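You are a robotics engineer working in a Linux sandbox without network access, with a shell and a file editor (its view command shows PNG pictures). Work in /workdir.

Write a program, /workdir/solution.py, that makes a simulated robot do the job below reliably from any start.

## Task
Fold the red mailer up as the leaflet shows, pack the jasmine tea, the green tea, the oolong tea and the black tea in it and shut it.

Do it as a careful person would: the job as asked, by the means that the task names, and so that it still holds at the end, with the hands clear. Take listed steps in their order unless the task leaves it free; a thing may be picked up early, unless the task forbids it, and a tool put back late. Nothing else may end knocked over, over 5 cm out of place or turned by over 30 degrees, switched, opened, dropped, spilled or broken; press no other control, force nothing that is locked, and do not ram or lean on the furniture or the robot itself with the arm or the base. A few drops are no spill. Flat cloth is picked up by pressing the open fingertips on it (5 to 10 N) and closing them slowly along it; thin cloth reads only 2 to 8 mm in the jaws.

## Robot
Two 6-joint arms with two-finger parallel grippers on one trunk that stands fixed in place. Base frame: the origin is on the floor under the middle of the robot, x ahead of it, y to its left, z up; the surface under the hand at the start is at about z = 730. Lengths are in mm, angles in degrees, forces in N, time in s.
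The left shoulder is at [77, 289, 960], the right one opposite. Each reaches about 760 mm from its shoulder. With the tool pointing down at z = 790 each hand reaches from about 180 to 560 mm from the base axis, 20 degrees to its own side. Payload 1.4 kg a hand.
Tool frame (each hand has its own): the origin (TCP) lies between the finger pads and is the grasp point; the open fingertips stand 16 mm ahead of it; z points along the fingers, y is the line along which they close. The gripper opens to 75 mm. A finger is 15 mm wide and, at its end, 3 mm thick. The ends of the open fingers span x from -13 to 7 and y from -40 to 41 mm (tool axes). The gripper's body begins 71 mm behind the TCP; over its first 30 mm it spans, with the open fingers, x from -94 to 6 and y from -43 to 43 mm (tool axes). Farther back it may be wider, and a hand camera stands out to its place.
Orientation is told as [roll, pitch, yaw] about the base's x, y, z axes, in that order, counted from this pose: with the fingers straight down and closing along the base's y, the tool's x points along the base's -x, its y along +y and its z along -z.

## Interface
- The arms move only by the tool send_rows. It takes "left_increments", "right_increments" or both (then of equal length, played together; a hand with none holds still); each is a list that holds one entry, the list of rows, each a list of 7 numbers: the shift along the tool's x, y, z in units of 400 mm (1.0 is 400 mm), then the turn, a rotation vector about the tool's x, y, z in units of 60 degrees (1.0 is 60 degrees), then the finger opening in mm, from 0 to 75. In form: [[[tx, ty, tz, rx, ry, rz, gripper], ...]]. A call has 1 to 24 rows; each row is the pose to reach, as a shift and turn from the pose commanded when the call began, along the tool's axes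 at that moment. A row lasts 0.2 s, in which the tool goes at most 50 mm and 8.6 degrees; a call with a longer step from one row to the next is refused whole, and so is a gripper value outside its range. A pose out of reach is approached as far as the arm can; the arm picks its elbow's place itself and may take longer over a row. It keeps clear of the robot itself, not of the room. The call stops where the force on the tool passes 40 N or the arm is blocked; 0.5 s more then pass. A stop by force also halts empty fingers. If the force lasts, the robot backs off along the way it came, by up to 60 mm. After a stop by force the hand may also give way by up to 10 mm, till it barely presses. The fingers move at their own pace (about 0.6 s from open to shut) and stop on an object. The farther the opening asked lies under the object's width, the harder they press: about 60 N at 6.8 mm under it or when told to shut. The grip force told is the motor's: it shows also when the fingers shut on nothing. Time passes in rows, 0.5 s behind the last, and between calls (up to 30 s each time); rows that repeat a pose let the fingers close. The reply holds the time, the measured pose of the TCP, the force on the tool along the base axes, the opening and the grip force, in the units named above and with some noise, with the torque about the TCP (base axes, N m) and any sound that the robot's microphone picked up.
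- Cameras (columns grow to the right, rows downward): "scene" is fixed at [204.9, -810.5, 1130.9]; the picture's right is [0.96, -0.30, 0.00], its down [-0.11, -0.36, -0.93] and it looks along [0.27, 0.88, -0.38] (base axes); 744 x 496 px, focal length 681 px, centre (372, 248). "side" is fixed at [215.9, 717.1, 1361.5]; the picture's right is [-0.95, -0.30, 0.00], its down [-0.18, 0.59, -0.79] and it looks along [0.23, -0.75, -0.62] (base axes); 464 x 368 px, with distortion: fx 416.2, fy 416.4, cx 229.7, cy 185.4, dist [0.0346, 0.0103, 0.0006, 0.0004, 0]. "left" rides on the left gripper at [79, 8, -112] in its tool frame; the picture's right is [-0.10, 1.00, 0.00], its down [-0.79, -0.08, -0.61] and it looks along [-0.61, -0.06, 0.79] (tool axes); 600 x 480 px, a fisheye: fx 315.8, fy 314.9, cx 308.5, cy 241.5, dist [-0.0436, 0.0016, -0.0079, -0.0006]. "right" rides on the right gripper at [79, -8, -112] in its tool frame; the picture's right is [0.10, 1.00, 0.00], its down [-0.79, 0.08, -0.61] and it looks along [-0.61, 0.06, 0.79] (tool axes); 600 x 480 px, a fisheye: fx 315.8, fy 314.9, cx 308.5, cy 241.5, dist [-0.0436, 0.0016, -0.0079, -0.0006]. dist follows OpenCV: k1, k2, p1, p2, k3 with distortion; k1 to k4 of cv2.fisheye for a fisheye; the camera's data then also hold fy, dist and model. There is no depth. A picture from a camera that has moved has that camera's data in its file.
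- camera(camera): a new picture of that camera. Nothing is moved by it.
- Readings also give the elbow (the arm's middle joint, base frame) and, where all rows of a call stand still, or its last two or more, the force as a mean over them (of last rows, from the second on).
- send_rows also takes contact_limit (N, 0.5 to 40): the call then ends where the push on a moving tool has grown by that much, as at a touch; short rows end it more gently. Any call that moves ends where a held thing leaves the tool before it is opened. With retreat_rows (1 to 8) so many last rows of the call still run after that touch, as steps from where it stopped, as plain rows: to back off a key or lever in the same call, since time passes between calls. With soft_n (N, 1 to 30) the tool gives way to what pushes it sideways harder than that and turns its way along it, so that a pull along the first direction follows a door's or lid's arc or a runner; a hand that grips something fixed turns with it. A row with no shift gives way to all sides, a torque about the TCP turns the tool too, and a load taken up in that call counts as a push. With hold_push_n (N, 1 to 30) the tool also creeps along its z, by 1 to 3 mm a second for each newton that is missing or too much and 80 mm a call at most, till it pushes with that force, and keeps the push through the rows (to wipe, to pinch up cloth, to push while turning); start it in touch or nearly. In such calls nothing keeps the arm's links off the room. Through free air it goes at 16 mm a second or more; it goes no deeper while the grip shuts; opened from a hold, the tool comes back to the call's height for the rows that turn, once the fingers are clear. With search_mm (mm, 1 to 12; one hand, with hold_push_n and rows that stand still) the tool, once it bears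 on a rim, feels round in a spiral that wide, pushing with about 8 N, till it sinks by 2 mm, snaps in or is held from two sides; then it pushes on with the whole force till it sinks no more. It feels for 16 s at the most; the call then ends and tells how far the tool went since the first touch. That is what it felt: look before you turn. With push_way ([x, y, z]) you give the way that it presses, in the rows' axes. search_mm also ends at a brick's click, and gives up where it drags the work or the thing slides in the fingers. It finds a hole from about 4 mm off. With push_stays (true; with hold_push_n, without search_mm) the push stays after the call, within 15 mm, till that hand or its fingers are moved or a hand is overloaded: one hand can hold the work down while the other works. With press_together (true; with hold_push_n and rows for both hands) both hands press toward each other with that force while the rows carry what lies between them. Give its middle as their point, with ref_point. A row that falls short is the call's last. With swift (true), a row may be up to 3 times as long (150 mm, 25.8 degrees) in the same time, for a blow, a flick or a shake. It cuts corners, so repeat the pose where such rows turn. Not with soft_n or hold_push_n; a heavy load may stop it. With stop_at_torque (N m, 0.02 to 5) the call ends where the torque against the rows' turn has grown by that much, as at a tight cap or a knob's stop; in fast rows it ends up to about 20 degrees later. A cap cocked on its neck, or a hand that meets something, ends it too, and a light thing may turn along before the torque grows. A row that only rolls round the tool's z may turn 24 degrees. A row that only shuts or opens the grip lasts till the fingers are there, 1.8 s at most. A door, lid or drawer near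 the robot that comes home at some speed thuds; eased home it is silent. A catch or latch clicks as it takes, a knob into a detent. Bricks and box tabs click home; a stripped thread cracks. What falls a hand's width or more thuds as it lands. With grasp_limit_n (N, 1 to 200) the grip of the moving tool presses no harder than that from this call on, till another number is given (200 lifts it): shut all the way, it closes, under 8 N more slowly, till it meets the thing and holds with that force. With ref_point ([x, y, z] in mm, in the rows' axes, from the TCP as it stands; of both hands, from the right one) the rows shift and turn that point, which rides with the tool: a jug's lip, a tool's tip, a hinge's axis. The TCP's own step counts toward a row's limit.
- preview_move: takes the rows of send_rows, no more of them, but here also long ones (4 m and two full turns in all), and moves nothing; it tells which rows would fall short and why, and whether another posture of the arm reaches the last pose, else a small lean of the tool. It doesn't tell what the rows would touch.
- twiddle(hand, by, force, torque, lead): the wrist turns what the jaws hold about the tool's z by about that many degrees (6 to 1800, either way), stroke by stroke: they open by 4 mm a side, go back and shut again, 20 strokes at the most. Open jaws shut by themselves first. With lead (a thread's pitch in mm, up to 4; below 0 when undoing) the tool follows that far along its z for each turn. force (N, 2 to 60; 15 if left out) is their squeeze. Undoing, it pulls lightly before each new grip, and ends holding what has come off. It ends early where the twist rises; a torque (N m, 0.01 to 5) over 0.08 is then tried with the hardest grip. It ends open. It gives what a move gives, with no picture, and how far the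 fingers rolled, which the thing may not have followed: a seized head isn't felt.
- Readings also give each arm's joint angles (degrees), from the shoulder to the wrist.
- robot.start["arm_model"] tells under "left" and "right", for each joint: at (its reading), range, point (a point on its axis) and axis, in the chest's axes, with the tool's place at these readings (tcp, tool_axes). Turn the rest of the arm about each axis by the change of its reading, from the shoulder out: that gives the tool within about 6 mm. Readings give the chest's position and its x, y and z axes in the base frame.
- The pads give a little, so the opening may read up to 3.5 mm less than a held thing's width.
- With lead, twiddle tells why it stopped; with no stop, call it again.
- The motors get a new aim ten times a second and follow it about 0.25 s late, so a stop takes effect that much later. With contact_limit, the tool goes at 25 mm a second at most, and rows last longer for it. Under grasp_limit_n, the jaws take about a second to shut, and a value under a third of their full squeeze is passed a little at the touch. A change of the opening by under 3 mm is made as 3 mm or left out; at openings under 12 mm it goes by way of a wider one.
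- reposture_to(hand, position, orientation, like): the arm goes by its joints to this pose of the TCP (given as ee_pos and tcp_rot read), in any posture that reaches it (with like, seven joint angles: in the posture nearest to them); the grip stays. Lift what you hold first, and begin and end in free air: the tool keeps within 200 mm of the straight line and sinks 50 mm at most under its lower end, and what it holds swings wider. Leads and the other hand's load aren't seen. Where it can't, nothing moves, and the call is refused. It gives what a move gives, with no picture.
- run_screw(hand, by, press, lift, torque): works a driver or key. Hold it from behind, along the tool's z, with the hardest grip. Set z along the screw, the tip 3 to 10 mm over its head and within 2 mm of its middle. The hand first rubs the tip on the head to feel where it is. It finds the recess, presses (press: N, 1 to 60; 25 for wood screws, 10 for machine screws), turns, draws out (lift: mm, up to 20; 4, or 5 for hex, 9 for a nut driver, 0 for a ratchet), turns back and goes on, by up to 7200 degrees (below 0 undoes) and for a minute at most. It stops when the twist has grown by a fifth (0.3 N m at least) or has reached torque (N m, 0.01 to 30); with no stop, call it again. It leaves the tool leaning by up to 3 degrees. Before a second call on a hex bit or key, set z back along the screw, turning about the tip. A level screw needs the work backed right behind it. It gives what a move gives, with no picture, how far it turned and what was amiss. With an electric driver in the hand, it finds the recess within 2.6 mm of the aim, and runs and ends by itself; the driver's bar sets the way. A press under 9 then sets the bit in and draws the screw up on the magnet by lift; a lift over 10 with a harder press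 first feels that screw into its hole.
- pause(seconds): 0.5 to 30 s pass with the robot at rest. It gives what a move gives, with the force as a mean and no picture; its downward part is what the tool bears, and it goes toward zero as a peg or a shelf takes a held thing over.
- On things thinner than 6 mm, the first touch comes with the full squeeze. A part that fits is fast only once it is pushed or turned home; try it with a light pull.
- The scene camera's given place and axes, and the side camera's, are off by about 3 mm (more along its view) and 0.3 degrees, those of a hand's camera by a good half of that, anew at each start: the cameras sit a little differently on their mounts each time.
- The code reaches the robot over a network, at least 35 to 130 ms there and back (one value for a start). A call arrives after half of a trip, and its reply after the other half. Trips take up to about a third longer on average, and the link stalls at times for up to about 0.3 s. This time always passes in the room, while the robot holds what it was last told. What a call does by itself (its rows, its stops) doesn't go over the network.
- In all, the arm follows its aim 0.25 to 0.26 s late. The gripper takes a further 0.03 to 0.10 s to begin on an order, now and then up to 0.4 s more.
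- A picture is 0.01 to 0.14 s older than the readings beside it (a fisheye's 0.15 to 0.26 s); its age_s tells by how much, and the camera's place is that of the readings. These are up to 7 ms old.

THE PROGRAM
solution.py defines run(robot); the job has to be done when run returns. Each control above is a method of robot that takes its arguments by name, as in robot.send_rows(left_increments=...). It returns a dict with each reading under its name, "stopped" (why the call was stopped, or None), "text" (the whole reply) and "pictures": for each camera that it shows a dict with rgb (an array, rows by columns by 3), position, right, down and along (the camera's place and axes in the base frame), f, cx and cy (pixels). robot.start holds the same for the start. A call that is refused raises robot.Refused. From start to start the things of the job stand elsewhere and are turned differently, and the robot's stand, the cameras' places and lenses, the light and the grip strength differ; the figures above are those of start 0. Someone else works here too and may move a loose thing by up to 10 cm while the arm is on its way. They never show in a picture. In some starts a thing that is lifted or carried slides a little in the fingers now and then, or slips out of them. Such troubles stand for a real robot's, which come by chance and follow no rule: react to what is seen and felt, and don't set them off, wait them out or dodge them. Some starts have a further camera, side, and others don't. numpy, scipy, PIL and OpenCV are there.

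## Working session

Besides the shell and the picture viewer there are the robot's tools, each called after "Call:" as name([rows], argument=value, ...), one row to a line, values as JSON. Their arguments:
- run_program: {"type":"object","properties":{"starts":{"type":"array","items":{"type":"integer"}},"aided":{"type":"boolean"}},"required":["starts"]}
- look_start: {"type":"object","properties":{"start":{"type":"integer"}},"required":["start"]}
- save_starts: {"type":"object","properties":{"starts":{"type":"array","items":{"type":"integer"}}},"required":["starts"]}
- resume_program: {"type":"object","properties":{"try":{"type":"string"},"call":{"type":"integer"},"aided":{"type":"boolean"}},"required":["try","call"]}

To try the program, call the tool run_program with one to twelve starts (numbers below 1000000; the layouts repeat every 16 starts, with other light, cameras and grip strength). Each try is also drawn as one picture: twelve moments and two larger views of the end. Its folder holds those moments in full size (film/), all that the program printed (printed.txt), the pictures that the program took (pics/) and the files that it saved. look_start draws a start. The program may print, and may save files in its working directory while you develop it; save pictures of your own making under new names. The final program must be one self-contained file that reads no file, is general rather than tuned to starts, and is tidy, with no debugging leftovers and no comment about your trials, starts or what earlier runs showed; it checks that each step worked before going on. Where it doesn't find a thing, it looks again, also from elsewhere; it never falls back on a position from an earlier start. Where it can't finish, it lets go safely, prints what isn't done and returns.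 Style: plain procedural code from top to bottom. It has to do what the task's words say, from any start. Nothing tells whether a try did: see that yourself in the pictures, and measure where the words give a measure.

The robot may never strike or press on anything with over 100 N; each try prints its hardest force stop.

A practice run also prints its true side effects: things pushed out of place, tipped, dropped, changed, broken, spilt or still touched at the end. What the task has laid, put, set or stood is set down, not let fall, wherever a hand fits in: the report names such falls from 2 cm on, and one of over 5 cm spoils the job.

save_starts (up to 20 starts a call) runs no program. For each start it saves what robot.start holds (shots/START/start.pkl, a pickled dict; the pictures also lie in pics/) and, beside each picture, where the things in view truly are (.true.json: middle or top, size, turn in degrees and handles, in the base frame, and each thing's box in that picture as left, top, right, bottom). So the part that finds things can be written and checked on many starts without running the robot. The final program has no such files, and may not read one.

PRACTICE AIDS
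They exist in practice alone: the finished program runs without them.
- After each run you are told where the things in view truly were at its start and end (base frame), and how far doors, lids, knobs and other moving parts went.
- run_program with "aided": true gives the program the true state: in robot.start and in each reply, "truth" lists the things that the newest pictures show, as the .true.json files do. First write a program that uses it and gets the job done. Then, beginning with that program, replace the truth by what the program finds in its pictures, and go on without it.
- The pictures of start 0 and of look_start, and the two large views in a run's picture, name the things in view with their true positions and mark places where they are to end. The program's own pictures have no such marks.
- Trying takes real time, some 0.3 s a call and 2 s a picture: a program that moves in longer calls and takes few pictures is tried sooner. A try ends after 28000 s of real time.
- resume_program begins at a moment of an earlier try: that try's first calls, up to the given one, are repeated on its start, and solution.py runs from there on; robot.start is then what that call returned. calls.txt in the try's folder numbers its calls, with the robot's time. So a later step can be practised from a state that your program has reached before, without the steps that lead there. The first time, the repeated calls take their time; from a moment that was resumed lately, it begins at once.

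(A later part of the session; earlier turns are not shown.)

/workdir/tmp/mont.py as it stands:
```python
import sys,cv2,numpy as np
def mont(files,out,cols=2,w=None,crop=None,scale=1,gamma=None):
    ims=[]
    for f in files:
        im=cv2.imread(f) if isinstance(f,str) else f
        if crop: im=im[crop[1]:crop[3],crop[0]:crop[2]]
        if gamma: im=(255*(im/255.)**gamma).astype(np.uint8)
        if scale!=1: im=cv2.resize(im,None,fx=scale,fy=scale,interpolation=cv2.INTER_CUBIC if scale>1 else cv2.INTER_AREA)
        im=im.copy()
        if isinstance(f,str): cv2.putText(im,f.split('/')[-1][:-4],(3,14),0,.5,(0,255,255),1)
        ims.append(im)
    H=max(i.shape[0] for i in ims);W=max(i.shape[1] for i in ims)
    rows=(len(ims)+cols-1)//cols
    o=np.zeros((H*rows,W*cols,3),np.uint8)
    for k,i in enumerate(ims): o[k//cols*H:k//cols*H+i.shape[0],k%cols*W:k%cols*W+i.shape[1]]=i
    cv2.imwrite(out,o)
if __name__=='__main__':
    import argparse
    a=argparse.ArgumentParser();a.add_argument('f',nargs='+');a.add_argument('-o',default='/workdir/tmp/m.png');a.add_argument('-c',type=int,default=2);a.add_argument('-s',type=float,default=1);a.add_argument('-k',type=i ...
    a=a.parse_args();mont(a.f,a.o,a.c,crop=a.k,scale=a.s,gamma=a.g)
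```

```bash
cd /workdir; sed -n 326,376p src/f_steps.py; cat src/g_run.py; cat src/c_arm.py
```

```text
        trace(f'take {side} {h} {way:.1f} {curl}')
        free_hand(h)
        if bend(name) < 45:
            take(h, name, G, {name: 48}, (0, g * 36, 0), 36)
        else:
            take(h, name, G, {name: bend(name) + 10}, gap=40)
        if s.arm[OTHER[h]].holds:
            let_go(OTHER[h])
            park(OTHER[h])
        swing([h], {name: 80}, hold=0)
        for t, place in [(t, dragged(goal, t)) for t in np.linspace(0, way, int(apart(s.box, goal)[1] / 30) + 2)]:
            if t:
                swing([h], {}, place)
            if curl is not None and t >= curl:
                swing([h], {side + ' top': 55})
                swing([h], {side + ' top': 0}, hold=0)
                s.curled.add(side)
                curl = None
        swing([h], {name: 58})
        if way < 1 or h != side:
            let_go(h)
            s.angles[name] = 58 if side in s.curled else 38
        survey(HANDS, {name: 10})
        if way == 1 and side in s.curled:
            return
    raise Trouble('the mailer could not be brought to the middle')


def raise_back():
    """Crease the left wing, and by it crank the back wall far over."""
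    wing, G = 'left wing', grasp('left wing', 182, 25, -11)
    if bend('back') > 55:
        return
    hold(R, station(45, 22, s.work_x))
    if bend('back') < 12:
        if bend(wing) < 21:
            rots = [turn(Y, -pitch) for pitch in (32, 38, 44)]
            rot = max(rots, key=lambda r: min(ease(L, [lever_pose((180, 75), -Y, r, *k) for k in ((0, 72), (42, 44))], 72), 5))
            wrench(L, wing, (180, 75), 57, rot, (42, 42))
        take(L, wing, G, {wing: 48}, (0, 36, 0) if bend(wing) < 40 else None, 36, 50)
        swing([L], {'back': 30, wing: 30})
    else:
        take(L, wing, G, {wing: max(bend(wing), 15)}, None, 46, 50, {'back': 6, wing: 6})
    swing([L], {'back': 70, wing: 5})
    swing(HANDS, {}, station(-25, 16, 438))
    anchor(R)
    swing([L], {'back': 110, wing: -7})
    swing([L], {'back': 147, wing: -16})
    swing([L], {'back': 76, wing: -4})
    let_go(L, back=60)
    s.angles.update({'back': 66, wing: 0})


# ---------------------------------------------------------------- the job

def put_down(h):
    """Set the tea that a hand holds on a free spot of the table."""
    name, level = s.arm[h].holds
    spots = [on_table(x, SIDE[h] * y, 0) for x in (380, 440, 500) for y in (200, 260)]
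    spot = min(spots, key=lambda M: crowding(name, M) + max(0, 190 - norm(local(M)[:2, 3])))
    M = max((spot @ rigid(0, turn(Z, yaw)) @ level for yaw in (90, -90)), key=lambda P: ease(h, [P], 56))
    travel(h, backed(M, 10, 40))
    go(h, M, step=5, hold=2)


def stand_clear():
    """Stop pushing, set down or let go what the hands hold, and draw them back."""
    for h in HANDS:
        rest(h)
    for h, a in s.arm.items():
        if a.holds and a.holds[0] in TEA_TINT and opening(h) > 30:
            put_down(h)
        a.holds = None
        for back, up in ((55, 20), (20, 55), (0, 70)) if tool(h)[2, 3] < s.table + 240 else ():
            with suppress(Trouble):
                let_go(h, min(75, max(36, opening(h) + 12)), back, up)
                break
    for h in sorted(HANDS, key=lambda h: -SIDE[h] * tool(h)[1, 3]):
        park(h)


def look_round():
    """Survey the mailer from several sides, with every loose crease in doubt."""
    views = []
    for h in HANDS:
        if h not in s.latched and bend(h + ' top') > 20:
            s.angles.update({h + ' outer': 60, h + ' top': 45, h + ' inner': 75})
        for x, y, rot in ((400, 210, attitude(h, 0, 20, 35)), (320, 90, attitude(h, 20, 5))):
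            travel(h, rigid([x, SIDE[h] * y, 930], rot @ DOWN), 75, hold=3)
            views.append(snap(h))
        park(h)
    survey((), {name: 12 for name in loose_creases()}, views)


def persist(step, *arguments):
    """Do a step; where it goes wrong, let go, look afresh and take it up again from what is seen."""
    for tries_left in (3, 2, 1, 0):
        try:
            if tries_left < 3:
                stand_clear()
                if s.calibrated:
                    look_round()
            return step(*arguments)
        except Trouble as trouble:
            if not tries_left:
                raise
            print(f'Trying again because {trouble}.')
            trace(f'TROUBLE {trouble}')


def curl_sides():
    for side in (s.first, OTHER[s.first]):
        if side not in s.curled or max(np.divide(apart(s.box, station(40, 6, s.work_x)), (40, 15))) > 1:
            curl_side(side)


STEPS = [('find the mailer', find_and_calibrate), ('make room', make_room), ('crease the sides', curl_sides),
         ('raise the back wall', raise_back), ('raise the front wall', raise_front),
         ('fold the left ears', left_ears), ('fold the right ears', right_ears),
         ('roll in the left wall', left_wall), ('roll in the right wall', right_wall),
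         *((f'pack the {name}', pack, name) for name in TEA_TINT),
         ('fold the flaps of the lid', fold_flaps), ('fold the last wing', fold_last_wing), ('shut the lid', shut, L)]


def run(robot):
    begin(robot)
    for k, (_, *step) in enumerate(STEPS):
        try:
            persist(*step)
        except Trouble as trouble:
            print(f'Stopped because {trouble}. Not done: ' + ', '.join(title for title, *_ in STEPS[k:]) + '.')
            with suppress(Trouble):
                stand_clear()
            return
    print('The mailer is folded, packed and shut.')

# ---------------------------------------------------------------- the arms

JOINTS = [0, 1, 3, 4, 5, 6]
STIFFNESS = np.array([80, 80, 80, 10, 10, 10.])
PLAY = np.radians([.18, 0, 0, 0, .13, .1])
SAG = np.radians([0, 0, .1, .3, .1, 0])
FINGER = np.array([(5.5, 14.5), (-1.5, 14.5), (5, 5), (-10, 5), (4, -5), (-8, -5), (-18, -5), (3, -15), (-12, -15), (-26, -15),
                   (2, -27), (-18, -27), (-38, -27), (0, -39), (-25, -39), (-55, -39), (-2, -51), (-25, -51), (-50, -51),
                   (-75, -48), (-95, -51)])
PALM = np.array([(x, y, -76, 16) for x in (-80, -56, -32, -8) for y in (-30, 0, 30)] + [(-72, 0, -98, 18)]
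                + [(-44, 0, z, 31) for z in (-100, -125, -150)] + [(15, 0, -122, 8), (45, 0, -122, 8), (85, 0, -120, 22)])


def read_chain(start, h):
    m = start['arm_model'][h]
    chest = rigid(np.round(start['chest position']), square(np.array(start['chest axes']).T))
    axes = np.array(m['axis'])[JOINTS] @ chest[:3, :3].T
    return SimpleNamespace(zero=np.radians(m['at'])[JOINTS], points=apply(chest, m['point'])[JOINTS],
                           axes=axes / norm(axes, axis=1)[:, None],
                           tool=chest @ rigid(m['tcp'], square(np.array(m['tool_axes']).T)))


def corrected(chain, offsets, base):
    return SimpleNamespace(zero=chain.zero - offsets, points=apply(base, chain.points),
                           axes=chain.axes @ base[:3, :3].T, tool=base @ chain.tool)


def forward(chain, q):
    """Tool pose, and the places and directions of the joint axes."""
    rot, shift, points, axes = np.eye(3), np.zeros(3), [], []
    for axis, point, angle in zip(chain.axes, chain.points, q - chain.zero):
        axes.append(rot @ axis)
        points.append(rot @ point + shift)
        step = rotm(axis, angle)
        shift = shift + rot @ (point - step @ point)
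        rot = rot @ step
    return rigid(shift, rot) @ chain.tool, np.array(points), np.array(axes)


def jacobian(chain, q):
    M, points, axes = forward(chain, q)
    return M, np.vstack([np.cross(axes, M[:3, 3] - points).T, axes.T])


def inverse(chain, M, q):
    """Joint angles near q for the tool pose M; None where there are none."""
    weight = np.array([1, 1, 1, 200, 200, 200.])
    for _ in range(30):
        F, J = jacobian(chain, q)
        e = np.r_[M[:3, 3] - F[:3, 3], rotvec(M[:3, :3] @ F[:3, :3].T)] * weight
        if np.abs(e).max() < .02:
            return q
        J = J * weight[:, None]
        d = np.linalg.solve(J.T @ J + np.eye(6) * 4, J.T @ e)
        q = q + d * min(1, .4 / np.abs(d).max())
    return None


def gravity(chain, q):
    """Torque (N m) of the arm's weight about each joint."""
    M, P, axes = forward(chain, q)
    centres = np.array([(P[1] + P[2]) / 2, (P[2] + P[3]) / 2, P[4], M[:3] @ [-35, 0, -110, 1]])
    masses = np.array([1.2, 1, .8, 1]) * (np.arange(6)[:, None] <= [1, 2, 3, 5])
    return -np.cross(axes, masses @ centres - masses.sum(1)[:, None] * P)[:, 2] / 102


def spare(a, q):
    """Degrees left to the nearest joint limit."""
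    return -99 if q is None else np.degrees(np.minimum(q - a.range[:, 0], a.range[:, 1] - q)).min()


def posture(h, M):
    """Joint angles for the true tool pose M, in the arm's usual posture."""
    a = s.arm[h]
    wrist = M[:3] @ [-44, 0, -150, 1] - a.read.points[0]
    q = np.radians([0, 35, 95, 45, 90, 0])
    q[0] = -np.arctan2(wrist[1], wrist[0])
    F, _, axes = forward(a.true, q)
    q[5] = np.clip(rotvec(M[:3, :3] @ F[:3, :3].T) @ axes[5], -2, 2)
    return inverse(a.true, M, q)


def within_limits(h, q):
    """Joint angles that keep the fingertips where q has them, with the wrist turned back from its limits."""
    a = s.arm[h]
    if spare(a, q) < -12:
        raise Trouble(f'the {h} hand cannot take that pose')
    goal, kept = apply(forward(a.true, q)[0], TIP), np.clip(q, *(a.range + np.radians([4.5, -4.5])).T)
    for _ in range(4 * (kept != q).any()):
        M, points, axes = forward(a.true, kept)
        kept[:3] += np.linalg.solve(np.cross(axes[:3], apply(M, TIP) - points[:3]).T, goal - apply(M, TIP))
    return kept


def hand_balls(gap):
    """Balls (x, y, z, radius) that fill the gripper and its camera, in the tool frame."""
    r = np.minimum((3 + (14.5 - FINGER[:, 1]) * .28) / 2, np.interp(FINGER[:, 0], [-95, -50], [6, 11]))
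    rails = [(x, g * max(54 - gap / 2, 30), -78, 8) for x in (-6, -82) for g in (-1, 1)]
    return np.vstack([np.c_[FINGER[:, 0], g * (gap / 2 + r), FINGER[:, 1], r] for g in (-1, 1)] + [PALM, rails])


def arm_balls(chain, q, gap):
    M, P, axes = forward(chain, q)
    hand = hand_balls(gap)
    out = axes[4] * np.sign(axes[4] @ (P[4] - P[5]))
    links = [(*(P[4] + out * k), 31) for k in (-35, -5, 20)] + [(*((P[3] + P[4]) / 2), 35)]
    links += [(*(P[3] + (P[2] - P[3]) * k), 42) for k in np.linspace(0, 1, 6)]
    return np.vstack([np.c_[apply(M, hand[:, :3]), hand[:, 3]], links])


def balls_now(h):
    a = s.arm[h]
    return arm_balls(a.true, a.q, a.gap)


def upper_arm(h):
    points = forward(s.arm[h].true, s.arm[h].q)[1]
    return np.c_[np.linspace(points[1], points[2], 8), np.full(8, 42)]


def ball_gap(A, B):
    return (norm(A[:, None, :3] - B[None, :, :3], axis=2) - A[:, None, 3] - B[None, :, 3]).min()


def stand_gap(balls):
    return (np.hypot(np.maximum(balls[:, 0] - 170, 0), np.maximum(balls[:, 2] - 850, 0)) - balls[:, 3]).min()


def room(balls, other, folds):
    """Distances from an arm to the other arm, the robot's stand, the leaflet, the table, the mailer and the teas."""
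    p, r = balls[:, :3], balls[:, 3]
    height = p[:, 2] - s.table
    out = {'arm': ball_gap(balls, other) - 10,
           'stand': stand_gap(balls),
           'leaflet': (s.far + .4 * height - p[:, 0] - r).min(),
           'table': (height - r).min(),
           'mailer': (card_distance(apply(inv(s.box), p), folds) - r).min()}
    for name, place in s.teas.items():
        out[name] = (norm(np.maximum(np.abs(apply(inv(place), p) - [0, 0, 10]) - TEA / 2, 0), axis=1) - r).min()
    return out


def ease(h, poses, gap=40, but=None):
    """How well an arm takes these poses: the least of the degrees to a joint's limit and the mm to anything in the way."""
    a, q, least = s.arm[h], None, 99
    beyond = max(0, s.teas[but][0, 3] + 60 - s.far) if but else 0
    for M in poses:
        q = posture(h, M) if q is None else inverse(a.true, M, q)
        if spare(a, q) < 0:
            return -99
        gaps = room(arm_balls(a.true, q, gap), np.zeros((1, 4)), np.eye(4)[None])
        least = min(least, spare(a, q), np.degrees(q[2]) - 38, gaps['stand'], stand_gap(arm_balls(a.read, q, gap)),
                    gaps['leaflet'] + beyond, *(gaps[name] + 9 for name in s.teas if name != but))
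    return least


# ---------------------------------------------------------------- talking to the robot

def reading(reply, h):
    rot = Rotation.from_euler('xyz', reply[h + '_tcp_rot'], degrees=True).as_matrix()
    return rigid(reply[h + '_ee_pos'], rot @ DOWN)


def camera_pose(picture):
    return rigid(picture['position'], square(np.stack([picture[k] for k in ('right', 'down', 'along')], 1)))


def note(reply):
    """Keep the reply, and where the joints truly stand, with their play and sag."""
    s.reply = reply
    s.heard += reply['text'].lower().count('click')
    for h, a in s.arm.items():
        rough = np.radians(reply[h + '_joint angles'])[JOINTS]
        q = inverse(a.read, reading(reply, h), rough)
        q = rough if q is None else q
        a.play = np.clip(a.play - (q - a.motors), -PLAY, PLAY)
        a.motors = q
        a.q = q + a.play + SAG * gravity(a.read, q)


def call(name, **arguments):
    try:
        reply = getattr(s.robot, name)(**arguments)
    except s.robot.Refused as refusal:
        raise Trouble(f'{name} was refused: {refusal}')
    if name != 'camera':
        note(reply)
    return reply


def tool(h):
    return forward(s.arm[h].true, s.arm[h].q)[0]


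def tip(h, point=TIP):
    """Where a point of the tool is, in the mailer's frame."""
    return apply(inv(s.box) @ tool(h), point)


def opening(h):
    return s.reply[h + '_finger_gap']


def rest(h):
    """Drop the push of a hand and make its commanded pose known again."""
    a, M = s.arm[h], reading(s.reply, h)
    call('reposture_to', hand=h, position=M[:3, 3].tolist(),
         orientation=Rotation.from_matrix(M[:3, :3] @ DOWN).as_euler('xyz', degrees=True).tolist())
    a.command, a.aim, a.aim_q, a.force, a.way = M, tool(h), a.q, np.zeros(3), np.zeros(6)


def begin(robot):
    start = robot.start
    s.robot, s.arm, s.heard, s.table, s.angles, s.teas, s.sightings = robot, {}, 0, 730., {}, {}, []
    s.far, s.calibrated, s.curled, s.latched, s.packed, s.missed = 650, False, set(), set(), [], []
    s.fixed = {c: camera_pose(p) for c, p in start['pictures'].items() if c not in HANDS}
    for h in HANDS:
        chain, mount = read_chain(start, h), inv(reading(start, h)) @ camera_pose(start['pictures'][h])
        s.arm[h] = SimpleNamespace(read=chain, true=chain, range=np.radians(start['arm_model'][h]['range'])[JOINTS],
                                   motors=np.radians(start[h + '_joint angles'])[JOINTS], play=np.zeros(6),
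                                   gap=start[h + '_finger_gap'], lever=TIP, holds=None, told_mount=mount, mount=mount)
    note(start)
    for h in HANDS:
        rest(h)


def send(plans, **options):
    """Turn planned joint angles into rows and send them. The robot's stop for a thing that has left the jaws is passed
    over where they are not meant to hold anything, and so is its stop for a blocked arm at the end of its way or of a
    wanted press."""
    poses = [{h: (forward(s.arm[h].read, row.told)[0], row.gap) for h, row in zip(plans, rows)} for rows in zip(*plans.values())]
    pressing, repeats = any(rows[-1].force.any() or s.arm[h].holds for h, rows in plans.items()), 0
    while poses:
        rows, last = [], {h: s.arm[h].command for h in plans}
        for i, pose in enumerate(poses):
            parts = int(max(max(np.divide(apart(last[h], pose[h][0]), (48, 8.3))) for h in plans)) + 1
            rows += [(i + (k + 1) // parts, {h: (between(last[h], M, (k + 1) / parts), gap) for h, (M, gap) in pose.items()})
                     for k in range(parts)]
            last = {h: pose[h][0] for h in plans}
        rows, arguments = rows[:24], {}
        for h in plans:
            steps = [(inv(s.arm[h].command) @ row[h][0], row[h][1]) for _, row in rows]
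            arguments[h + '_increments'] = [[np.r_[D[:3, 3] / 400, np.degrees(rotvec(D)) / 60, np.clip(gap, 0, 75)].tolist()
                                             for D, gap in steps]]
        reply = call('send_rows', **arguments, **options)
        stop = re.search(r'stopped in row (\d+)', reply['text'])
        done, end = rows[min(int(stop[1]), len(rows)) - 1 if stop else -1]
        parted = any(f'({h} hand): the held thing left' in reply['text'] and not a.holds for h, a in s.arm.items())
        arrived = all(apart(reading(reply, h), end[h][0])[0] < 25 for h in plans)
        pressed = 'was blocked' in reply['text'] and (pressing or arrived) and end is rows[-1][1]
        for h in plans:
            s.arm[h].command, s.arm[h].gap = end[h][0], end[h][1]
        idle = {h: a.command for h, a in s.arm.items() if h not in plans and a.force.any() and reply['stopped']}
        for h, a in s.arm.items() if reply['stopped'] else ():
            a.command = reading(reply, h)
        if 'short by' in reply['text'] or reply['stopped'] and not parted and not pressed:
            raise Trouble(f"the move ended early: {reply['stopped'] or 'out of reach'}")
        for h, M in idle.items():
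            a = s.arm[h]
            send({h: [SimpleNamespace(told=inverse(a.read, M, a.motors), gap=a.gap, force=a.force)]})
        again = parted or pressed and not repeats and 'hold_push_n' not in options
        poses, repeats = poses[min(done, len(poses) - 1) if again else done:], repeats + pressed


def plan(h, path, gaps=None, forces=None, hold=1, lever=None, against=None):
    """Commands that lead the tool through true poses. They run ahead by the joints' friction, by the forces wanted at
    the tool's point lever, and by what it takes to withstand the pushes (place, force) listed in against."""
    a = s.arm[h]
    count = len(path)
    lever = a.lever if lever is None else lever

    def per_row(value, now):
        value = np.array(now if value is None else value, float)
        if value.ndim == np.ndim(now):
            value = np.linspace(now, value, count + 1)[1:]
        return list(value) + [value[-1]] * (count + hold - len(value))

    q, rows = a.aim_q, []
    since, way = q if a.force.any() else a.q, a.way
    for i, (M, gap, force) in enumerate(zip(list(path) + [path[-1]] * hold, per_row(gaps, a.gap), per_row(forces, a.force))):
        q = within_limits(h, inverse(a.true, M, q))
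        moving = np.abs(q - since) > np.radians(.12)
        way = np.where(moving, np.sign(q - since), way * (.6 if i < count else 1))
        since = np.where(moving, q, since)
        load = gravity(a.true, q)
        friction = np.radians([.4, .35, .3, .9, .95, 1] + np.abs(load) * [0, .1, .11, .25, 1, 0])
        wrench = np.r_[force, np.cross(M[:3, :3] @ lever, force)]
        if against:
            place, push = against[min(i, count - 1)]
            wrench -= np.r_[push, np.cross(place - M[:3, 3], push)]
        told = q - SAG * load + way * (friction + PLAY) + jacobian(a.true, q)[1].T @ wrench / 1000 / STIFFNESS
        told = np.clip(told, *(a.range + np.radians([1.3, -1.3])).T)
        rows.append(SimpleNamespace(aim=M, q=q, told=told, gap=gap, force=force, lever=lever, way=way))
    return rows


def play(plans, **options):
    """Run the plans of one hand or of both."""
    for i in range(len(next(iter(plans.values())))):
        true, told = [], []
        for h, a in s.arm.items():
            row = plans[h][i] if h in plans else SimpleNamespace(q=a.q, told=a.motors, gap=a.gap)
            true.append(arm_balls(a.true, row.q, row.gap))
            told.append(arm_balls(a.read, row.told, row.gap))
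        if min(ball_gap(*true), ball_gap(*told) + 15) < 3:
            raise Trouble('the hands would meet')
    send(plans, **options)
    for h, rows in plans.items():
        a, end = s.arm[h], rows[-1]
        a.aim, a.aim_q, a.force, a.lever, a.way = end.aim, end.q, end.force, end.lever, end.way
    for h, a in s.arm.items():
        if a.holds and opening(h) < .7:
            raise Trouble(f'the {h} hand has lost the {a.holds[0]}')


def follow(h, path, gaps=None, forces=None, hold=1, lever=None, **options):
    play({h: plan(h, path, gaps, forces, hold, lever)}, **options)


def go(h, *poses, step=30, gap=None, force=None, hold=1, **options):
    """Straight moves through the poses, at most step mm to a row."""
    path, A = [], s.arm[h].aim
    for B in poses:
        count = int(max(np.divide(apart(A, B), (step, 6)))) + 1
        path += [between(A, B, (i + 1) / count) for i in range(count)]
        A = B
    follow(h, path, gap, force, hold, **options)


def backed(M, back=0, up=0):
    """The tool pose M drawn back along the fingers and lifted."""
    return rigid([0, 0, up]) @ M @ rigid([0, 0, -back])


def travel(h, M, gap=None, hold=2):
    """A free move to M by way of the joints, round whatever is known to be in the way."""
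    a = s.arm[h]
    gap = a.gap if gap is None else gap
    first, last = a.aim_q, within_limits(h, posture(h, M))
    if norm(first - last) < .01 and gap == a.gap:
        return
    if tool(OTHER[h])[2, 3] > s.table + 240 and ball_gap(arm_balls(a.true, last, gap), balls_now(OTHER[h])) < 60:
        travel(OTHER[h], rigid([290, -SIDE[h] * 430, 1010], turn(Y, -25) @ DOWN))
    other, folds = balls_now(OTHER[h]), folded(s.angles)

    def free(q):
        balls = arm_balls(a.true, q, max(gap, a.gap, 46 * bool(a.holds)))
        if a.holds:
            corners = apply(forward(a.true, q)[0] @ inv(a.holds[1]), [(x, y, 10) for x in (-13, 13) for y in (-25, 0, 25)])
            balls = np.vstack([balls, np.c_[corners, np.full(6, 12)]])
        return np.array(list(room(balls, other, folds).values()))

    def leg(p, q, step):
        count = int(max(np.divide(apart(forward(a.true, p)[0], forward(a.true, q)[0]), (step, step / 6)).max(),
                        np.degrees(np.abs(q - p).max()) * 6 / step)) + 1
        return list(np.linspace(p, q, count + 1)[1:])

    ends = [(forward(a.true, q)[0], free(q)) for q in (first, last)]

    def passable(p, q):
        for k in leg(p, q, 18)[::-1]:
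            here = forward(a.true, k)[0]
            need = np.minimum(20, np.min([gaps - 2 + .1 * apart(end, here)[0] for end, gaps in ends], 0))
            if (free(k) < need).any():
                return False
        return True

    def detours(end):
        poses = [backed(end, back, up) for back, up in ((0, 30), (40, 0), (20, 60), (80, 0), (50, 110), (120, 40), (0, 170))]
        return [q for q in (posture(h, P) for P in poses) if spare(a, q) > 4]

    route = [first, last]
    if not passable(first, last):
        outs = [first] + [q for q in detours(ends[0][0]) if passable(first, q)]
        ins = [last] + [q for q in detours(ends[1][0]) if passable(q, last)]
        pairs = sorted(((p, q) for p in outs for q in ins), key=lambda pq: norm(pq[0] - first) + norm(pq[1] - last))
        route = next(([first, p, q, last] for p, q in pairs if passable(p, q)), None)
        for height in (900, 970):
            for y in (150, 300, 420):
                via = posture(h, rigid([360, SIDE[h] * y, height], turn(Y, -20) @ DOWN)) if route is None else None
                p = None if via is None else next((p for p in outs if passable(p, via)), None)
                q = None if p is None else next((q for q in ins if passable(via, q)), None)
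                route = route if q is None else [first, p, via, q, last]
        if route is None:
            raise Trouble(f'no free way for the {h} hand')
    joints = [k for p, q in zip(route, route[1:]) if p is not q for k in leg(p, q, 40) + [q]]
    follow(h, [forward(a.true, q)[0] for q in joints], gap, np.zeros(3), hold)


def attitude(h, yaw=0, pitch=0, lean=0):
    """Yaw turns the fingers' sloping side inward, pitch points them toward that side, lean points them inward."""
    return turn(Z, -SIDE[h] * yaw) @ turn(Y, -pitch) @ turn(X, -SIDE[h] * lean)


def at(p, rot, point=TIP, frame=None):
    """The tool pose that has the given point of the tool at p of the mailer's frame."""
    rot = rot @ DOWN
    return (s.box if frame is None else frame) @ rigid(np.array(p, float) - rot @ point, rot)


def pointing(azimuth, tilt, spin=0):
    """The fingers tilted from straight down toward an azimuth, after a spin about the vertical."""
    return turn(Z, azimuth) @ turn(Y, -tilt) @ turn(Z, spin - azimuth)


def grasp(name, along, reach, slant=0, toe=1):
    """The tool round a panel of the flat blank: the tips reach mm from its crease, the fingers slanted along the crease."""
    _, p, d, _ = PANELS[name]
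    d = np.array([*d, 0.])
    e = np.abs(np.cross(Z, d))
    x, z = -toe * (e * cos(slant) + d * sin(slant)), e * sin(slant) - d * cos(slant)
    rot = np.stack([x, np.cross(z, x), z], 1)
    return rigid([*p, 1] + d * reach + e * along - rot @ TIP, rot)
```

```bash
cd /workdir; sed -n 345,600p runs/133_start65/calls.txt | cut -c1-200
```

```text
345 510.9 s send_rows
346 513.5 s send_rows
347 517.0 s send_rows
348 518.2 s send_rows
349 520.2 s send_rows
350 521.6 s send_rows
351 521.7 s camera
352 521.8 s camera
353 521.8 s camera
354 526.3 s send_rows
355 527.9 s send_rows
356 529.1 s send_rows
357 529.1 s camera
358 529.2 s camera
359 529.3 s camera
360 534.0 s send_rows
361 535.8 s send_rows
362 537.1 s send_rows
363 538.5 s send_rows
364 539.9 s send_rows
365 541.3 s send_rows
366 542.7 s send_rows
367 544.1 s send_rows
368 545.5 s send_rows
369 546.9 s send_rows
370 548.0 s send_rows
371 549.0 s send_rows
372 550.8 s send_rows
373 552.4 s send_rows
374 552.5 s camera
375 552.6 s camera
376 552.6 s camera
377 554.1 s reposture_to
378 554.9 s reposture_to
379 556.2 s send_rows
380 558.0 s send_rows
381 559.2 s send_rows
382 561.1 s send_rows
383 563.7 s send_rows
384 567.3 s send_rows
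385 569.7 s send_rows
386 569.8 s camera
387 572.6 s send_rows
388 572.7 s camera
389 574.9 s send_rows
390 577.3 s send_rows
391 577.5 s camera
392 580.3 s send_rows
393 580.4 s camera
394 582.6 s send_rows
395 582.6 s camera
396 582.7 s camera
397 589.7 s send_rows
398 589.8 s camera
399 589.9 s camera
400 589.9 s camera
401 593.0 s send_rows
402 594.2 s send_rows
403 595.3 s pause
404 596.3 s send_rows
405 597.3 s send_rows
406 598.4 s send_rows
407 598.5 s camera
408 598.6 s camera
409 598.7 s camera
410 603.5 s send_rows
411 605.4 s send_rows
412 606.7 s send_rows
413 608.1 s send_rows
414 609.5 s send_rows
415 610.9 s send_rows
416 612.3 s send_rows
417 613.7 s send_rows
418 615.0 s send_rows
419 616.0 s send_rows
420 618.0 s send_rows
421 619.6 s send_rows
422 619.6 s camera
423 619.7 s camera
424 619.8 s camera
425 623.9 s send_rows
426 625.3 s send_rows
427 626.5 s send_rows
428 630.1 s send_rows
429 630.2 s camera
430 630.3 s camera
431 630.3 s camera
432 633.2 s send_rows
433 634.5 s send_rows
434 635.7 s pause
435 636.7 s send_rows
436 637.9 s send_rows
437 639.1 s send_rows
438 640.7 s send_rows
439 643.4 s send_rows
440 645.5 s send_rows
441 646.7 s send_rows
442 646.8 s camera
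443 646.9 s camera
444 647.0 s camera
445 651.1 s send_rows
446 652.9 s send_rows
447 654.3 s send_rows
448 655.7 s send_rows
449 657.0 s send_rows
450 658.4 s send_rows
451 659.6 s send_rows
452 660.8 s send_rows
453 661.8 s send_rows
454 663.2 s send_rows
455 664.8 s send_rows
456 664.9 s camera
457 664.9 s camera
458 665.0 s camera
459 667.6 s send_rows
460 669.4 s send_rows
461 670.8 s send_rows
462 672.2 s send_rows
463 673.6 s send_rows
464 674.8 s send_rows
465 676.0 s send_rows
466 676.9 s send_rows
467 678.3 s send_rows
468 679.9 s send_rows
469 680.0 s camera
470 680.1 s camera
471 680.2 s camera
472 686.3 s send_rows
473 687.5 s send_rows
474 689.3 s send_rows
475 690.7 s send_rows
476 692.0 s send_rows
477 693.4 s send_rows
478 694.8 s send_rows
479 696.2 s send_rows
480 697.6 s send_rows
481 699.0 s send_rows
482 700.4 s send_rows
483 701.6 s send_rows
484 702.5 s send_rows
485 704.3 s send_rows
486 705.9 s send_rows
487 706.0 s camera
488 706.0 s camera
489 706.1 s camera
490 711.0 s send_rows
491 712.6 s send_rows
492 714.0 s send_rows
493 715.1 s send_rows
494 716.1 s send_rows
495 717.1 s send_rows
496 718.7 s send_rows
497 722.3 s send_rows
498 723.3 s send_rows
499 724.5 s send_rows
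500 724.5 s camera
501 724.6 s camera
502 724.7 s camera
503 728.3 s send_rows
504 728.4 s camera
505 728.4 s camera
506 728.5 s camera
507 731.3 s send_rows
508 732.5 s send_rows
509 733.6 s pause
510 734.6 s send_rows
511 736.0 s send_rows
512 737.7 s send_rows
513 739.7 s send_rows
514 741.9 s send_rows
515 744.9 s send_rows
516 745.7 s send_rows
517 747.4 s send_rows
518 752.8 s send_rows
519 752.8 s camera
520 752.9 s camera
521 753.0 s camera
522 754.9 s send_rows
523 756.3 s send_rows
524 757.6 s send_rows
525 758.8 s send_rows
526 760.0 s send_rows
527 761.3 s send_rows
528 762.5 s send_rows
529 763.4 s send_rows
530 764.4 s send_rows
531 765.6 s send_rows
532 767.0 s send_rows
533 768.2 s send_rows
534 769.6 s send_rows
535 775.0 s send_rows
536 775.9 s reposture_to
537 777.5 s send_rows
538 778.5 s send_rows
539 779.4 s send_rows
540 781.0 s pause
541 782.0 s send_rows
542 783.0 s send_rows
543 784.6 s pause
544 785.5 s send_rows
545 786.7 s send_rows
546 788.3 s pause
547 789.5 s send_rows
548 790.5 s send_rows
549 792.0 s pause
550 793.6 s send_rows
551 796.2 s send_rows
552 797.1 s reposture_to
553 799.1 s send_rows
554 800.3 s send_rows
555 801.7 s send_rows
556 807.1 s send_rows
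557 808.0 s reposture_to
558 809.6 s send_rows
559 810.6 s send_rows
560 812.1 s send_rows
561 813.6 s pause
562 814.6 s send_rows
563 815.6 s send_rows
564 817.2 s pause
565 818.1 s send_rows
566 819.3 s send_rows
567 820.9 s pause
568 821.9 s send_rows
569 823.0 s send_rows
570 824.6 s pause
571 825.6 s send_rows
572 826.6 s send_rows
573 828.1 s pause
574 829.3 s send_rows
575 830.3 s send_rows
576 831.9 s pause
577 832.8 s send_rows
578 834.0 s send_rows
579 835.6 s pause
580 836.8 s send_rows
581 838.0 s send_rows
582 839.5 s pause
583 840.7 s send_rows
584 841.7 s send_rows
585 843.2 s pause
586 844.0 s reposture_to
587 844.8 s reposture_to
588 845.6 s send_rows
589 847.4 s send_rows
590 848.7 s send_rows
591 850.5 s send_rows
592 854.5 s send_rows
593 858.5 s send_rows
594 860.9 s send_rows
595 861.0 s camera
596 863.8 s send_rows
597 863.9 s camera
598 866.1 s send_rows
599 868.5 s send_rows
600 868.6 s camera
```

```bash
cd /workdir; ls runs/133_start65/pics | grep png | tr '\n' ' '; echo; cat exp.py; ls runs/133_start65/film; cat runs/133_start66/printed.txt
```

```text
000_left.png 000_right.png 000_scene.png 000_side.png 006_scene.png 007_side.png 008_scene.png 009_side.png 011_left.png 014_left.png 016_left.png 019_left.png 021_left.png 024_left.png 028_right.png 030_right.png 033_right.png 035_right.png 038_right.png 040_right.png 043_scene.png 044_side.png 045_scene.png 046_side.png 049_left.png 050_right.png 056_right.png 070_right.png 074_left.png 088_left.png 090_scene.png 091_side.png 092_left.png 110_scene.png 111_side.png 112_left.png 120_left.png 122_left.png 125_right.png 128_right.png 130_scene.png 131_side.png 133_scene.png 134_side.png 135_left.png 152_scene.png 153_side.png 154_left.png 156_scene.png 157_side.png 158_left.png 170_scene.png 171_side.png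 172_left.png 173_right.png 175_scene.png 176_side.png 177_right.png 197_scene.png 198_side.png 199_right.png 201_scene.png 202_side.png 203_right.png 217_scene.png 218_side.png 219_left.png 220_right.png 224_scene.png 225_side.png 226_left.png 245_scene.png 246_side.png 247_left.png 249_scene.png 250_side.png 251_left.png 266_scene.png 267_side.png 268_left.png 273_scene.png 274_side.png 275_left.png 301_scene.png 302_side.png 303_left.png 313_left.png 315_left.png 319_right.png 321_right.png 323_scene.png 324_side.png 326_scene.png 327_side.png 328_right.png 335_scene.png 336_side.png 337_left.png 362_scene.png 363_side.png 364_left.png 376_scene.png 377_side.png 378_left.png 385_scene.png 386_side.png 387_left.png 391_scene.png 392_side.png 393_left.png 408_scene.png 409_side.png 410_left.png 420_left.png 422_left.png 425_right.png 427_right.png 430_scene.png 431_side.png 433_scene.png 434_side.png 435_right.png 442_scene.png 443_side.png 444_left.png 457_scene.png 458_side.png 459_left.png 464_scene.png 465_side.png 466_left.png 477_scene.png 478_side.png 479_right.png 491_scene.png 492_side.png 493_right.png 504_scene.png 505_side.png 506_right.png 522_scene.png 523_side.png 524_right.png 535_scene.png 536_side.png 537_right.png 539_scene.png 540_side.png 541_right.png 554_scene.png 555_side.png 556_left.png 632_left.png 634_left.png 637_right.png 639_right.png 641_scene.png 642_side.png 644_scene.png 645_side.png 646_right.png 653_scene.png 654_side.png 655_left.png 672_left.png 674_left.png 677_right.png 679_right.png 681_scene.png 682_side.png 684_scene.png 685_side.png 686_right.png 693_scene.png 694_side.png 695_left.png 697_scene.png 698_side.png 699_left.png 715_left.png 717_left.png 720_right.png 722_right.png 724_scene.png 725_side.png 727_scene.png 728_side.png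 729_right.png 736_scene.png 737_side.png 738_left.png 740_scene.png 741_side.png 742_left.png 
from dev import *
core.look=look; core.show=show; core.state=state
def slow_push(h, poses, forces, point=TIP, hold=0, n=2):
    for i in range(0,len(poses),n):
        _push(h,poses[i:i+n],forces[i:i+n],point,hold if i+n>=len(poses) else 0)
        a=s.arm[h]; o=OTHER[h]
        print('aim',apply(inv(s.box)@a.aim,point).round(),'err',(tip(h,point)-apply(inv(s.box)@a.aim,point)).round(),'ff',(a.force@s.box[:3,:3]).round(1),'holder',(tip(o)-apply(inv(s.box)@s.arm[o].aim,TIP)).round(),end=' '); state()
_push=core.push
def slow(on=True): core.push=slow_push if on else _push
core.slow=slow
core.true_angles=true_angles; core.true_box=true_box
00_0s.png
01_84s.png
02_195s.png
03_288s.png
04_424s.png
05_529s.png
06_647s.png
07_728s.png
08_874s.png
09_930s.png
10_989s.png
11_1033s.png
Trying again because the left hand has missed the left inner.
Trying again because the mailer has slid in the right hand.
The mailer is folded, packed and shut.
```

```bash
cd /workdir; P=runs/133_start65/pics; python tmp/mont.py $P/387_left.png $P/393_left.png $P/410_left.png $P/408_scene.png $P/409_side.png $P/444_left.png $P/466_left.png $P/464_scene.png $P/556_left.png -c 3 -s 0.9; cat dev.py
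```

```text
"development helpers: checkpoints, truth, dry runs"
import pickle,sys,os,time,traceback
import core,builtins
from core import *
LOUD=False
def print(*a,**k):
    if LOUD or s.dry: return builtins.print(*a,**k)
    with open('log.txt','a') as f: builtins.print(*a,**k,file=f)
np.set_printoptions(precision=1,suppress=True,linewidth=200)
s.n=0; s.truth={}; s.dry=False; s.verbose=False
SHORT={'front wall':'front','back wall':'back','tuck flap':'tuck'}
def short(n):
    n=n[len('red mailer '):]
    return SHORT.get(n,n.replace(' wall top',' top').replace(' wall','').replace('lid wing','wing'))
def take_truth(r):
    for t in r.get('truth') or []: s.truth[t['name']]=t; t['call']=s.n
_call=core.call
def call(name,**kw):
    if s.dry: return None
    s.n+=1
    try: r=_call(name,**kw)
    except Trouble: raise
    take_truth(r)
    if name=='send_rows' and 'told' in s.__dict__:
        for h,q in s.told.items():
            d=np.degrees(q-s.arm[h].motors)
            if np.abs(d).max()>12 or r['stopped'] and 'blocked' in r['stopped']: print('  off',s.n,h,d,r[h+'_wrist_force'],list(kw)[1:])
    if name!='camera':
        for l in r['text'].split('\n'):
            if not (l.startswith(('left_','right_','clock','chest','stops so far')) or 'allow a turn' in l): print('  !',s.n,l)
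    return r
core.call=call
_send=core.send
def send(plans,**kw):
    for h,rows in plans.items():
        if rows[-1].force.any():
            b=arm_balls(s.arm[h].read,rows[-1].told,rows[-1].gap); m=(np.hypot(np.maximum(b[:,0]-170,0),np.maximum(b[:,2]-850,0))-b[:,3]).min()
            if m<8: print('  near stand',s.n,h,'%.0f'%m)
    s.told={h:rows[-1].told for h,rows in plans.items()}; return _send(plans,**kw)
core.send=send
def save(name):
    if s.dry: return
    pickle.dump({k:v for k,v in s.__dict__.items() if k not in('robot','reply','dry','verbose')},open(name+'.pkl','wb'))
def load(robot,f):
    s.missed=[]; s.__dict__.update(pickle.load(open(f,'rb'))); s.robot=robot; s.reply=robot.start
def true_angles(): return {short(n):t['now'] for n,t in s.truth.items() if 'now' in t}
def true_box():
    m=s.truth['red mailer']; return on_table(*m['centre'][:2],m['yaw']+90)
def true_teas(): return {n:rigid([*t['centre'][:2],t['centre'][2]-10],turn(Z,t['yaw'])) for n,t in s.truth.items() if n.endswith(' tea')}
def state(tag=''):
    if s.dry or 'red mailer' not in s.truth: return print(tag)
    m=s.truth.get('red mailer')
    if m: print(tag,'T',*np.int32(m['centre'][:2]),int(wrap(m['yaw']+90)),m.get('tilt') or '',' '.join('%s%s%d'%(''.join(w[0] for w in short(n).split()) if ' ' in short(n) else short(n),'=' if t['call']==s.n else '~',round(t['now'])) for n,t in s.truth.items() if abs(t.get('now',0))>1 and (t['call']==s.n or s.__dict__.get('stale')) and not any(k in n for k in s.__dict__.get('mute',()))))
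def look(tag,*cams):
    for c in cams or ('scene',): call('camera',camera=c)
    state(tag)
def show(tag,h,point=TIP):
    if s.dry: return
    a=s.arm[h]; M=inv(s.box)@tool(h); A=inv(s.box)@a.aim; t=np.r_[point,1]
    print(tag,h[0],'tip',M[:3]@t,'err',(M-A)[:3]@t,np.degrees(rotvec(M[:3,:3]@A[:3,:3].T)).round(),'F',s.reply[h+'_wrist_force'],'g',s.reply[h+'_finger_gap'],end=' '); state()
def guarded(main):
    def run(robot):
        try: main(robot)
        except Trouble as e: print('ERR',e,[(f.name,f.lineno) for f in traceback.extract_tb(sys.exc_info()[2])][1:]); look('end',L,R,'scene')
    return run
def make_dry():
    s.dry=True
    def send(plans,**kw):
        for h,rows in plans.items():
            a=s.arm[h]; worst={}; m=99; other=balls_now(OTHER[h]); F=folded(s.angles); j3=999
            for r in rows:
                m=min(m,spare(a,r.told)); j3=min(j3,np.degrees(r.q[2]))
                b=arm_balls(a.true,r.q,r.gap)
                for k,v in room(b[b[:,3]>4],other,F).items(): worst[k]=min(worst.get(k,999),v)
            a.q=a.motors=r.q; a.gap=r.gap
            st=[f for f in traceback.extract_stack() if f.name not in('send','follow','go','travel','play')][-2:]
            bad={k:round(v) for k,v in worst.items() if v<{'table':2,'mailer':-4}.get(k,12)}
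            if m<8 or j3<48 or bad or s.verbose: print('   ',*[f'{f.name}:{f.lineno}' for f in st],h,'marg %.0f'%m,np.degrees(r.q).round(),bad)
    core.send=send
    def rest(h,lift=0):
        a=s.arm[h]; a.command=forward(a.read,a.motors)[0]; a.aim,a.aim_q,a.force,a.way=tool(h),a.q,np.zeros(3),np.zeros(6)
    core.rest=rest; globals()['rest']=rest
    s.dry_gap=True

def trace(tag,h=None,point=TIP):
    if s.dry: return
    if h: print(tag,h[0],tip(h,point),'g',s.reply[h+'_finger_gap'],s.reply[h+'_gripper_force'],'F',s.reply[h+'_wrist_force'],end=' ')
    if tag.startswith('TROUBLE'): tag+=' '+str([(f.name,f.lineno) for f in traceback.extract_tb(sys.exc_info()[2])][1:]); builtins.print(s.n,tag[:150])
    state('' if h else tag)
core.trace=trace
_est=core.estimate
def ab(n): return ''.join(w[0] for w in n.split()) if ' ' in n else n
def estimate(views,box,angles,unsure,loose):
    t0=time.process_time(); fit=_est(views,box,angles,unsure,loose)
    T=true_angles(); fresh={short(n) for n,t in s.truth.items() if 'now' in t and t['call']>s.n-len(views)}
    tb=true_box() if 'red mailer' in s.truth else fit.box
    if s.__dict__.get('keep',1): pickle.dump(dict(views=[(v.name,{**v.picture,'rgb':int(v.picture['rgb'].sum())},v.camera,v.balls) for v in views],box=box,angles=dict(angles),sd=unsure,loose=loose,T=T,fresh=fresh,tbox=tb,table=s.table),open('sv%03d.pkl'%s.n,'wb'))
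    D=inv(tb)@fit.box
    print('  sv',s.n,'off',D[:2,3].round(),'%.1f'%heading(D),'moved %.0f %.0f'%apart(box,fit.box),'q %.2f'%fit.quality,'%.0fs'%(time.process_time()-t0),' '.join('%s %.0f/%.0f%s'%(ab(n),fit.angles.get(n,0),T.get(n,np.nan),'' if n in fresh else '?') for n in loose if n in unsure or fit.angles.get(n,0)!=angles.get(n,0) or n in fresh and abs(T[n]-fit.angles.get(n,0))>12))
    return fit
core.estimate=estimate
_persist=core.persist
def persist(step,*a):
    save('c%d'%s.n); print('##',step.__name__,*a,'call',s.n,'t',s.reply.get('clock'),'real %.0f'%(time.time()-T0)); _persist(step,*a)
core.persist=persist
T0=time.time()
def steps(robot,names,start=None):
    if start: load(robot,start)
    else: begin(robot)
    for i,n in enumerate(names):
        print('##',n,'call',s.n,'t',s.reply.get('clock')); exec(n,core.__dict__); save('c%d'%s.n)
def whole(robot,start=None,first=None):
    "the whole job, or from a checkpoint and the step of that name on"
    if start:
        core.begin=lambda r: load(r,start); core.STEPS[:]=core.STEPS[[x[1].__name__+''.join(x[2:3]) for x in core.STEPS].index(first):]
    try: core.run(robot)
    except Exception: print(traceback.format_exc()); builtins.print(traceback.format_exc()[-400:])
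    look('END',L,R); print('real %.0f'%(time.time()-T0),'clock',s.reply['clock'],'calls',s.n)
def part(robot,first,last=None,run=None):
    "resume: the checkpoint of this start whose clock matches, from step first to step last"
    import glob,re
    k=os.getcwd().split('start')[-1].split('/')[0]; found=None
    for f in sorted(glob.glob('/workdir/runs/%s_start%s*/log.txt'%(run or '*',k)))[-12:]:
        for m in re.finditer(r'## (\w+) ?([a-z ]*?) call (\d+) t ([\d.]+)',open(f).read()):
            if m[1]+m[2]==first and abs(float(m[4])-robot.start['clock'])<1.5 and os.path.exists(os.path.dirname(f)+'/c%s.pkl'%m[3]) and not found: found=os.path.dirname(f)+'/c%s.pkl'%m[3]
    builtins.print('from',found)
    names=[x[1].__name__+''.join(x[2:3]) for x in core.STEPS]
    if last: core.STEPS[:]=core.STEPS[:names.index(last)+1]
    whole(robot,found,first)
    if last: save('c%d'%(s.n))
```

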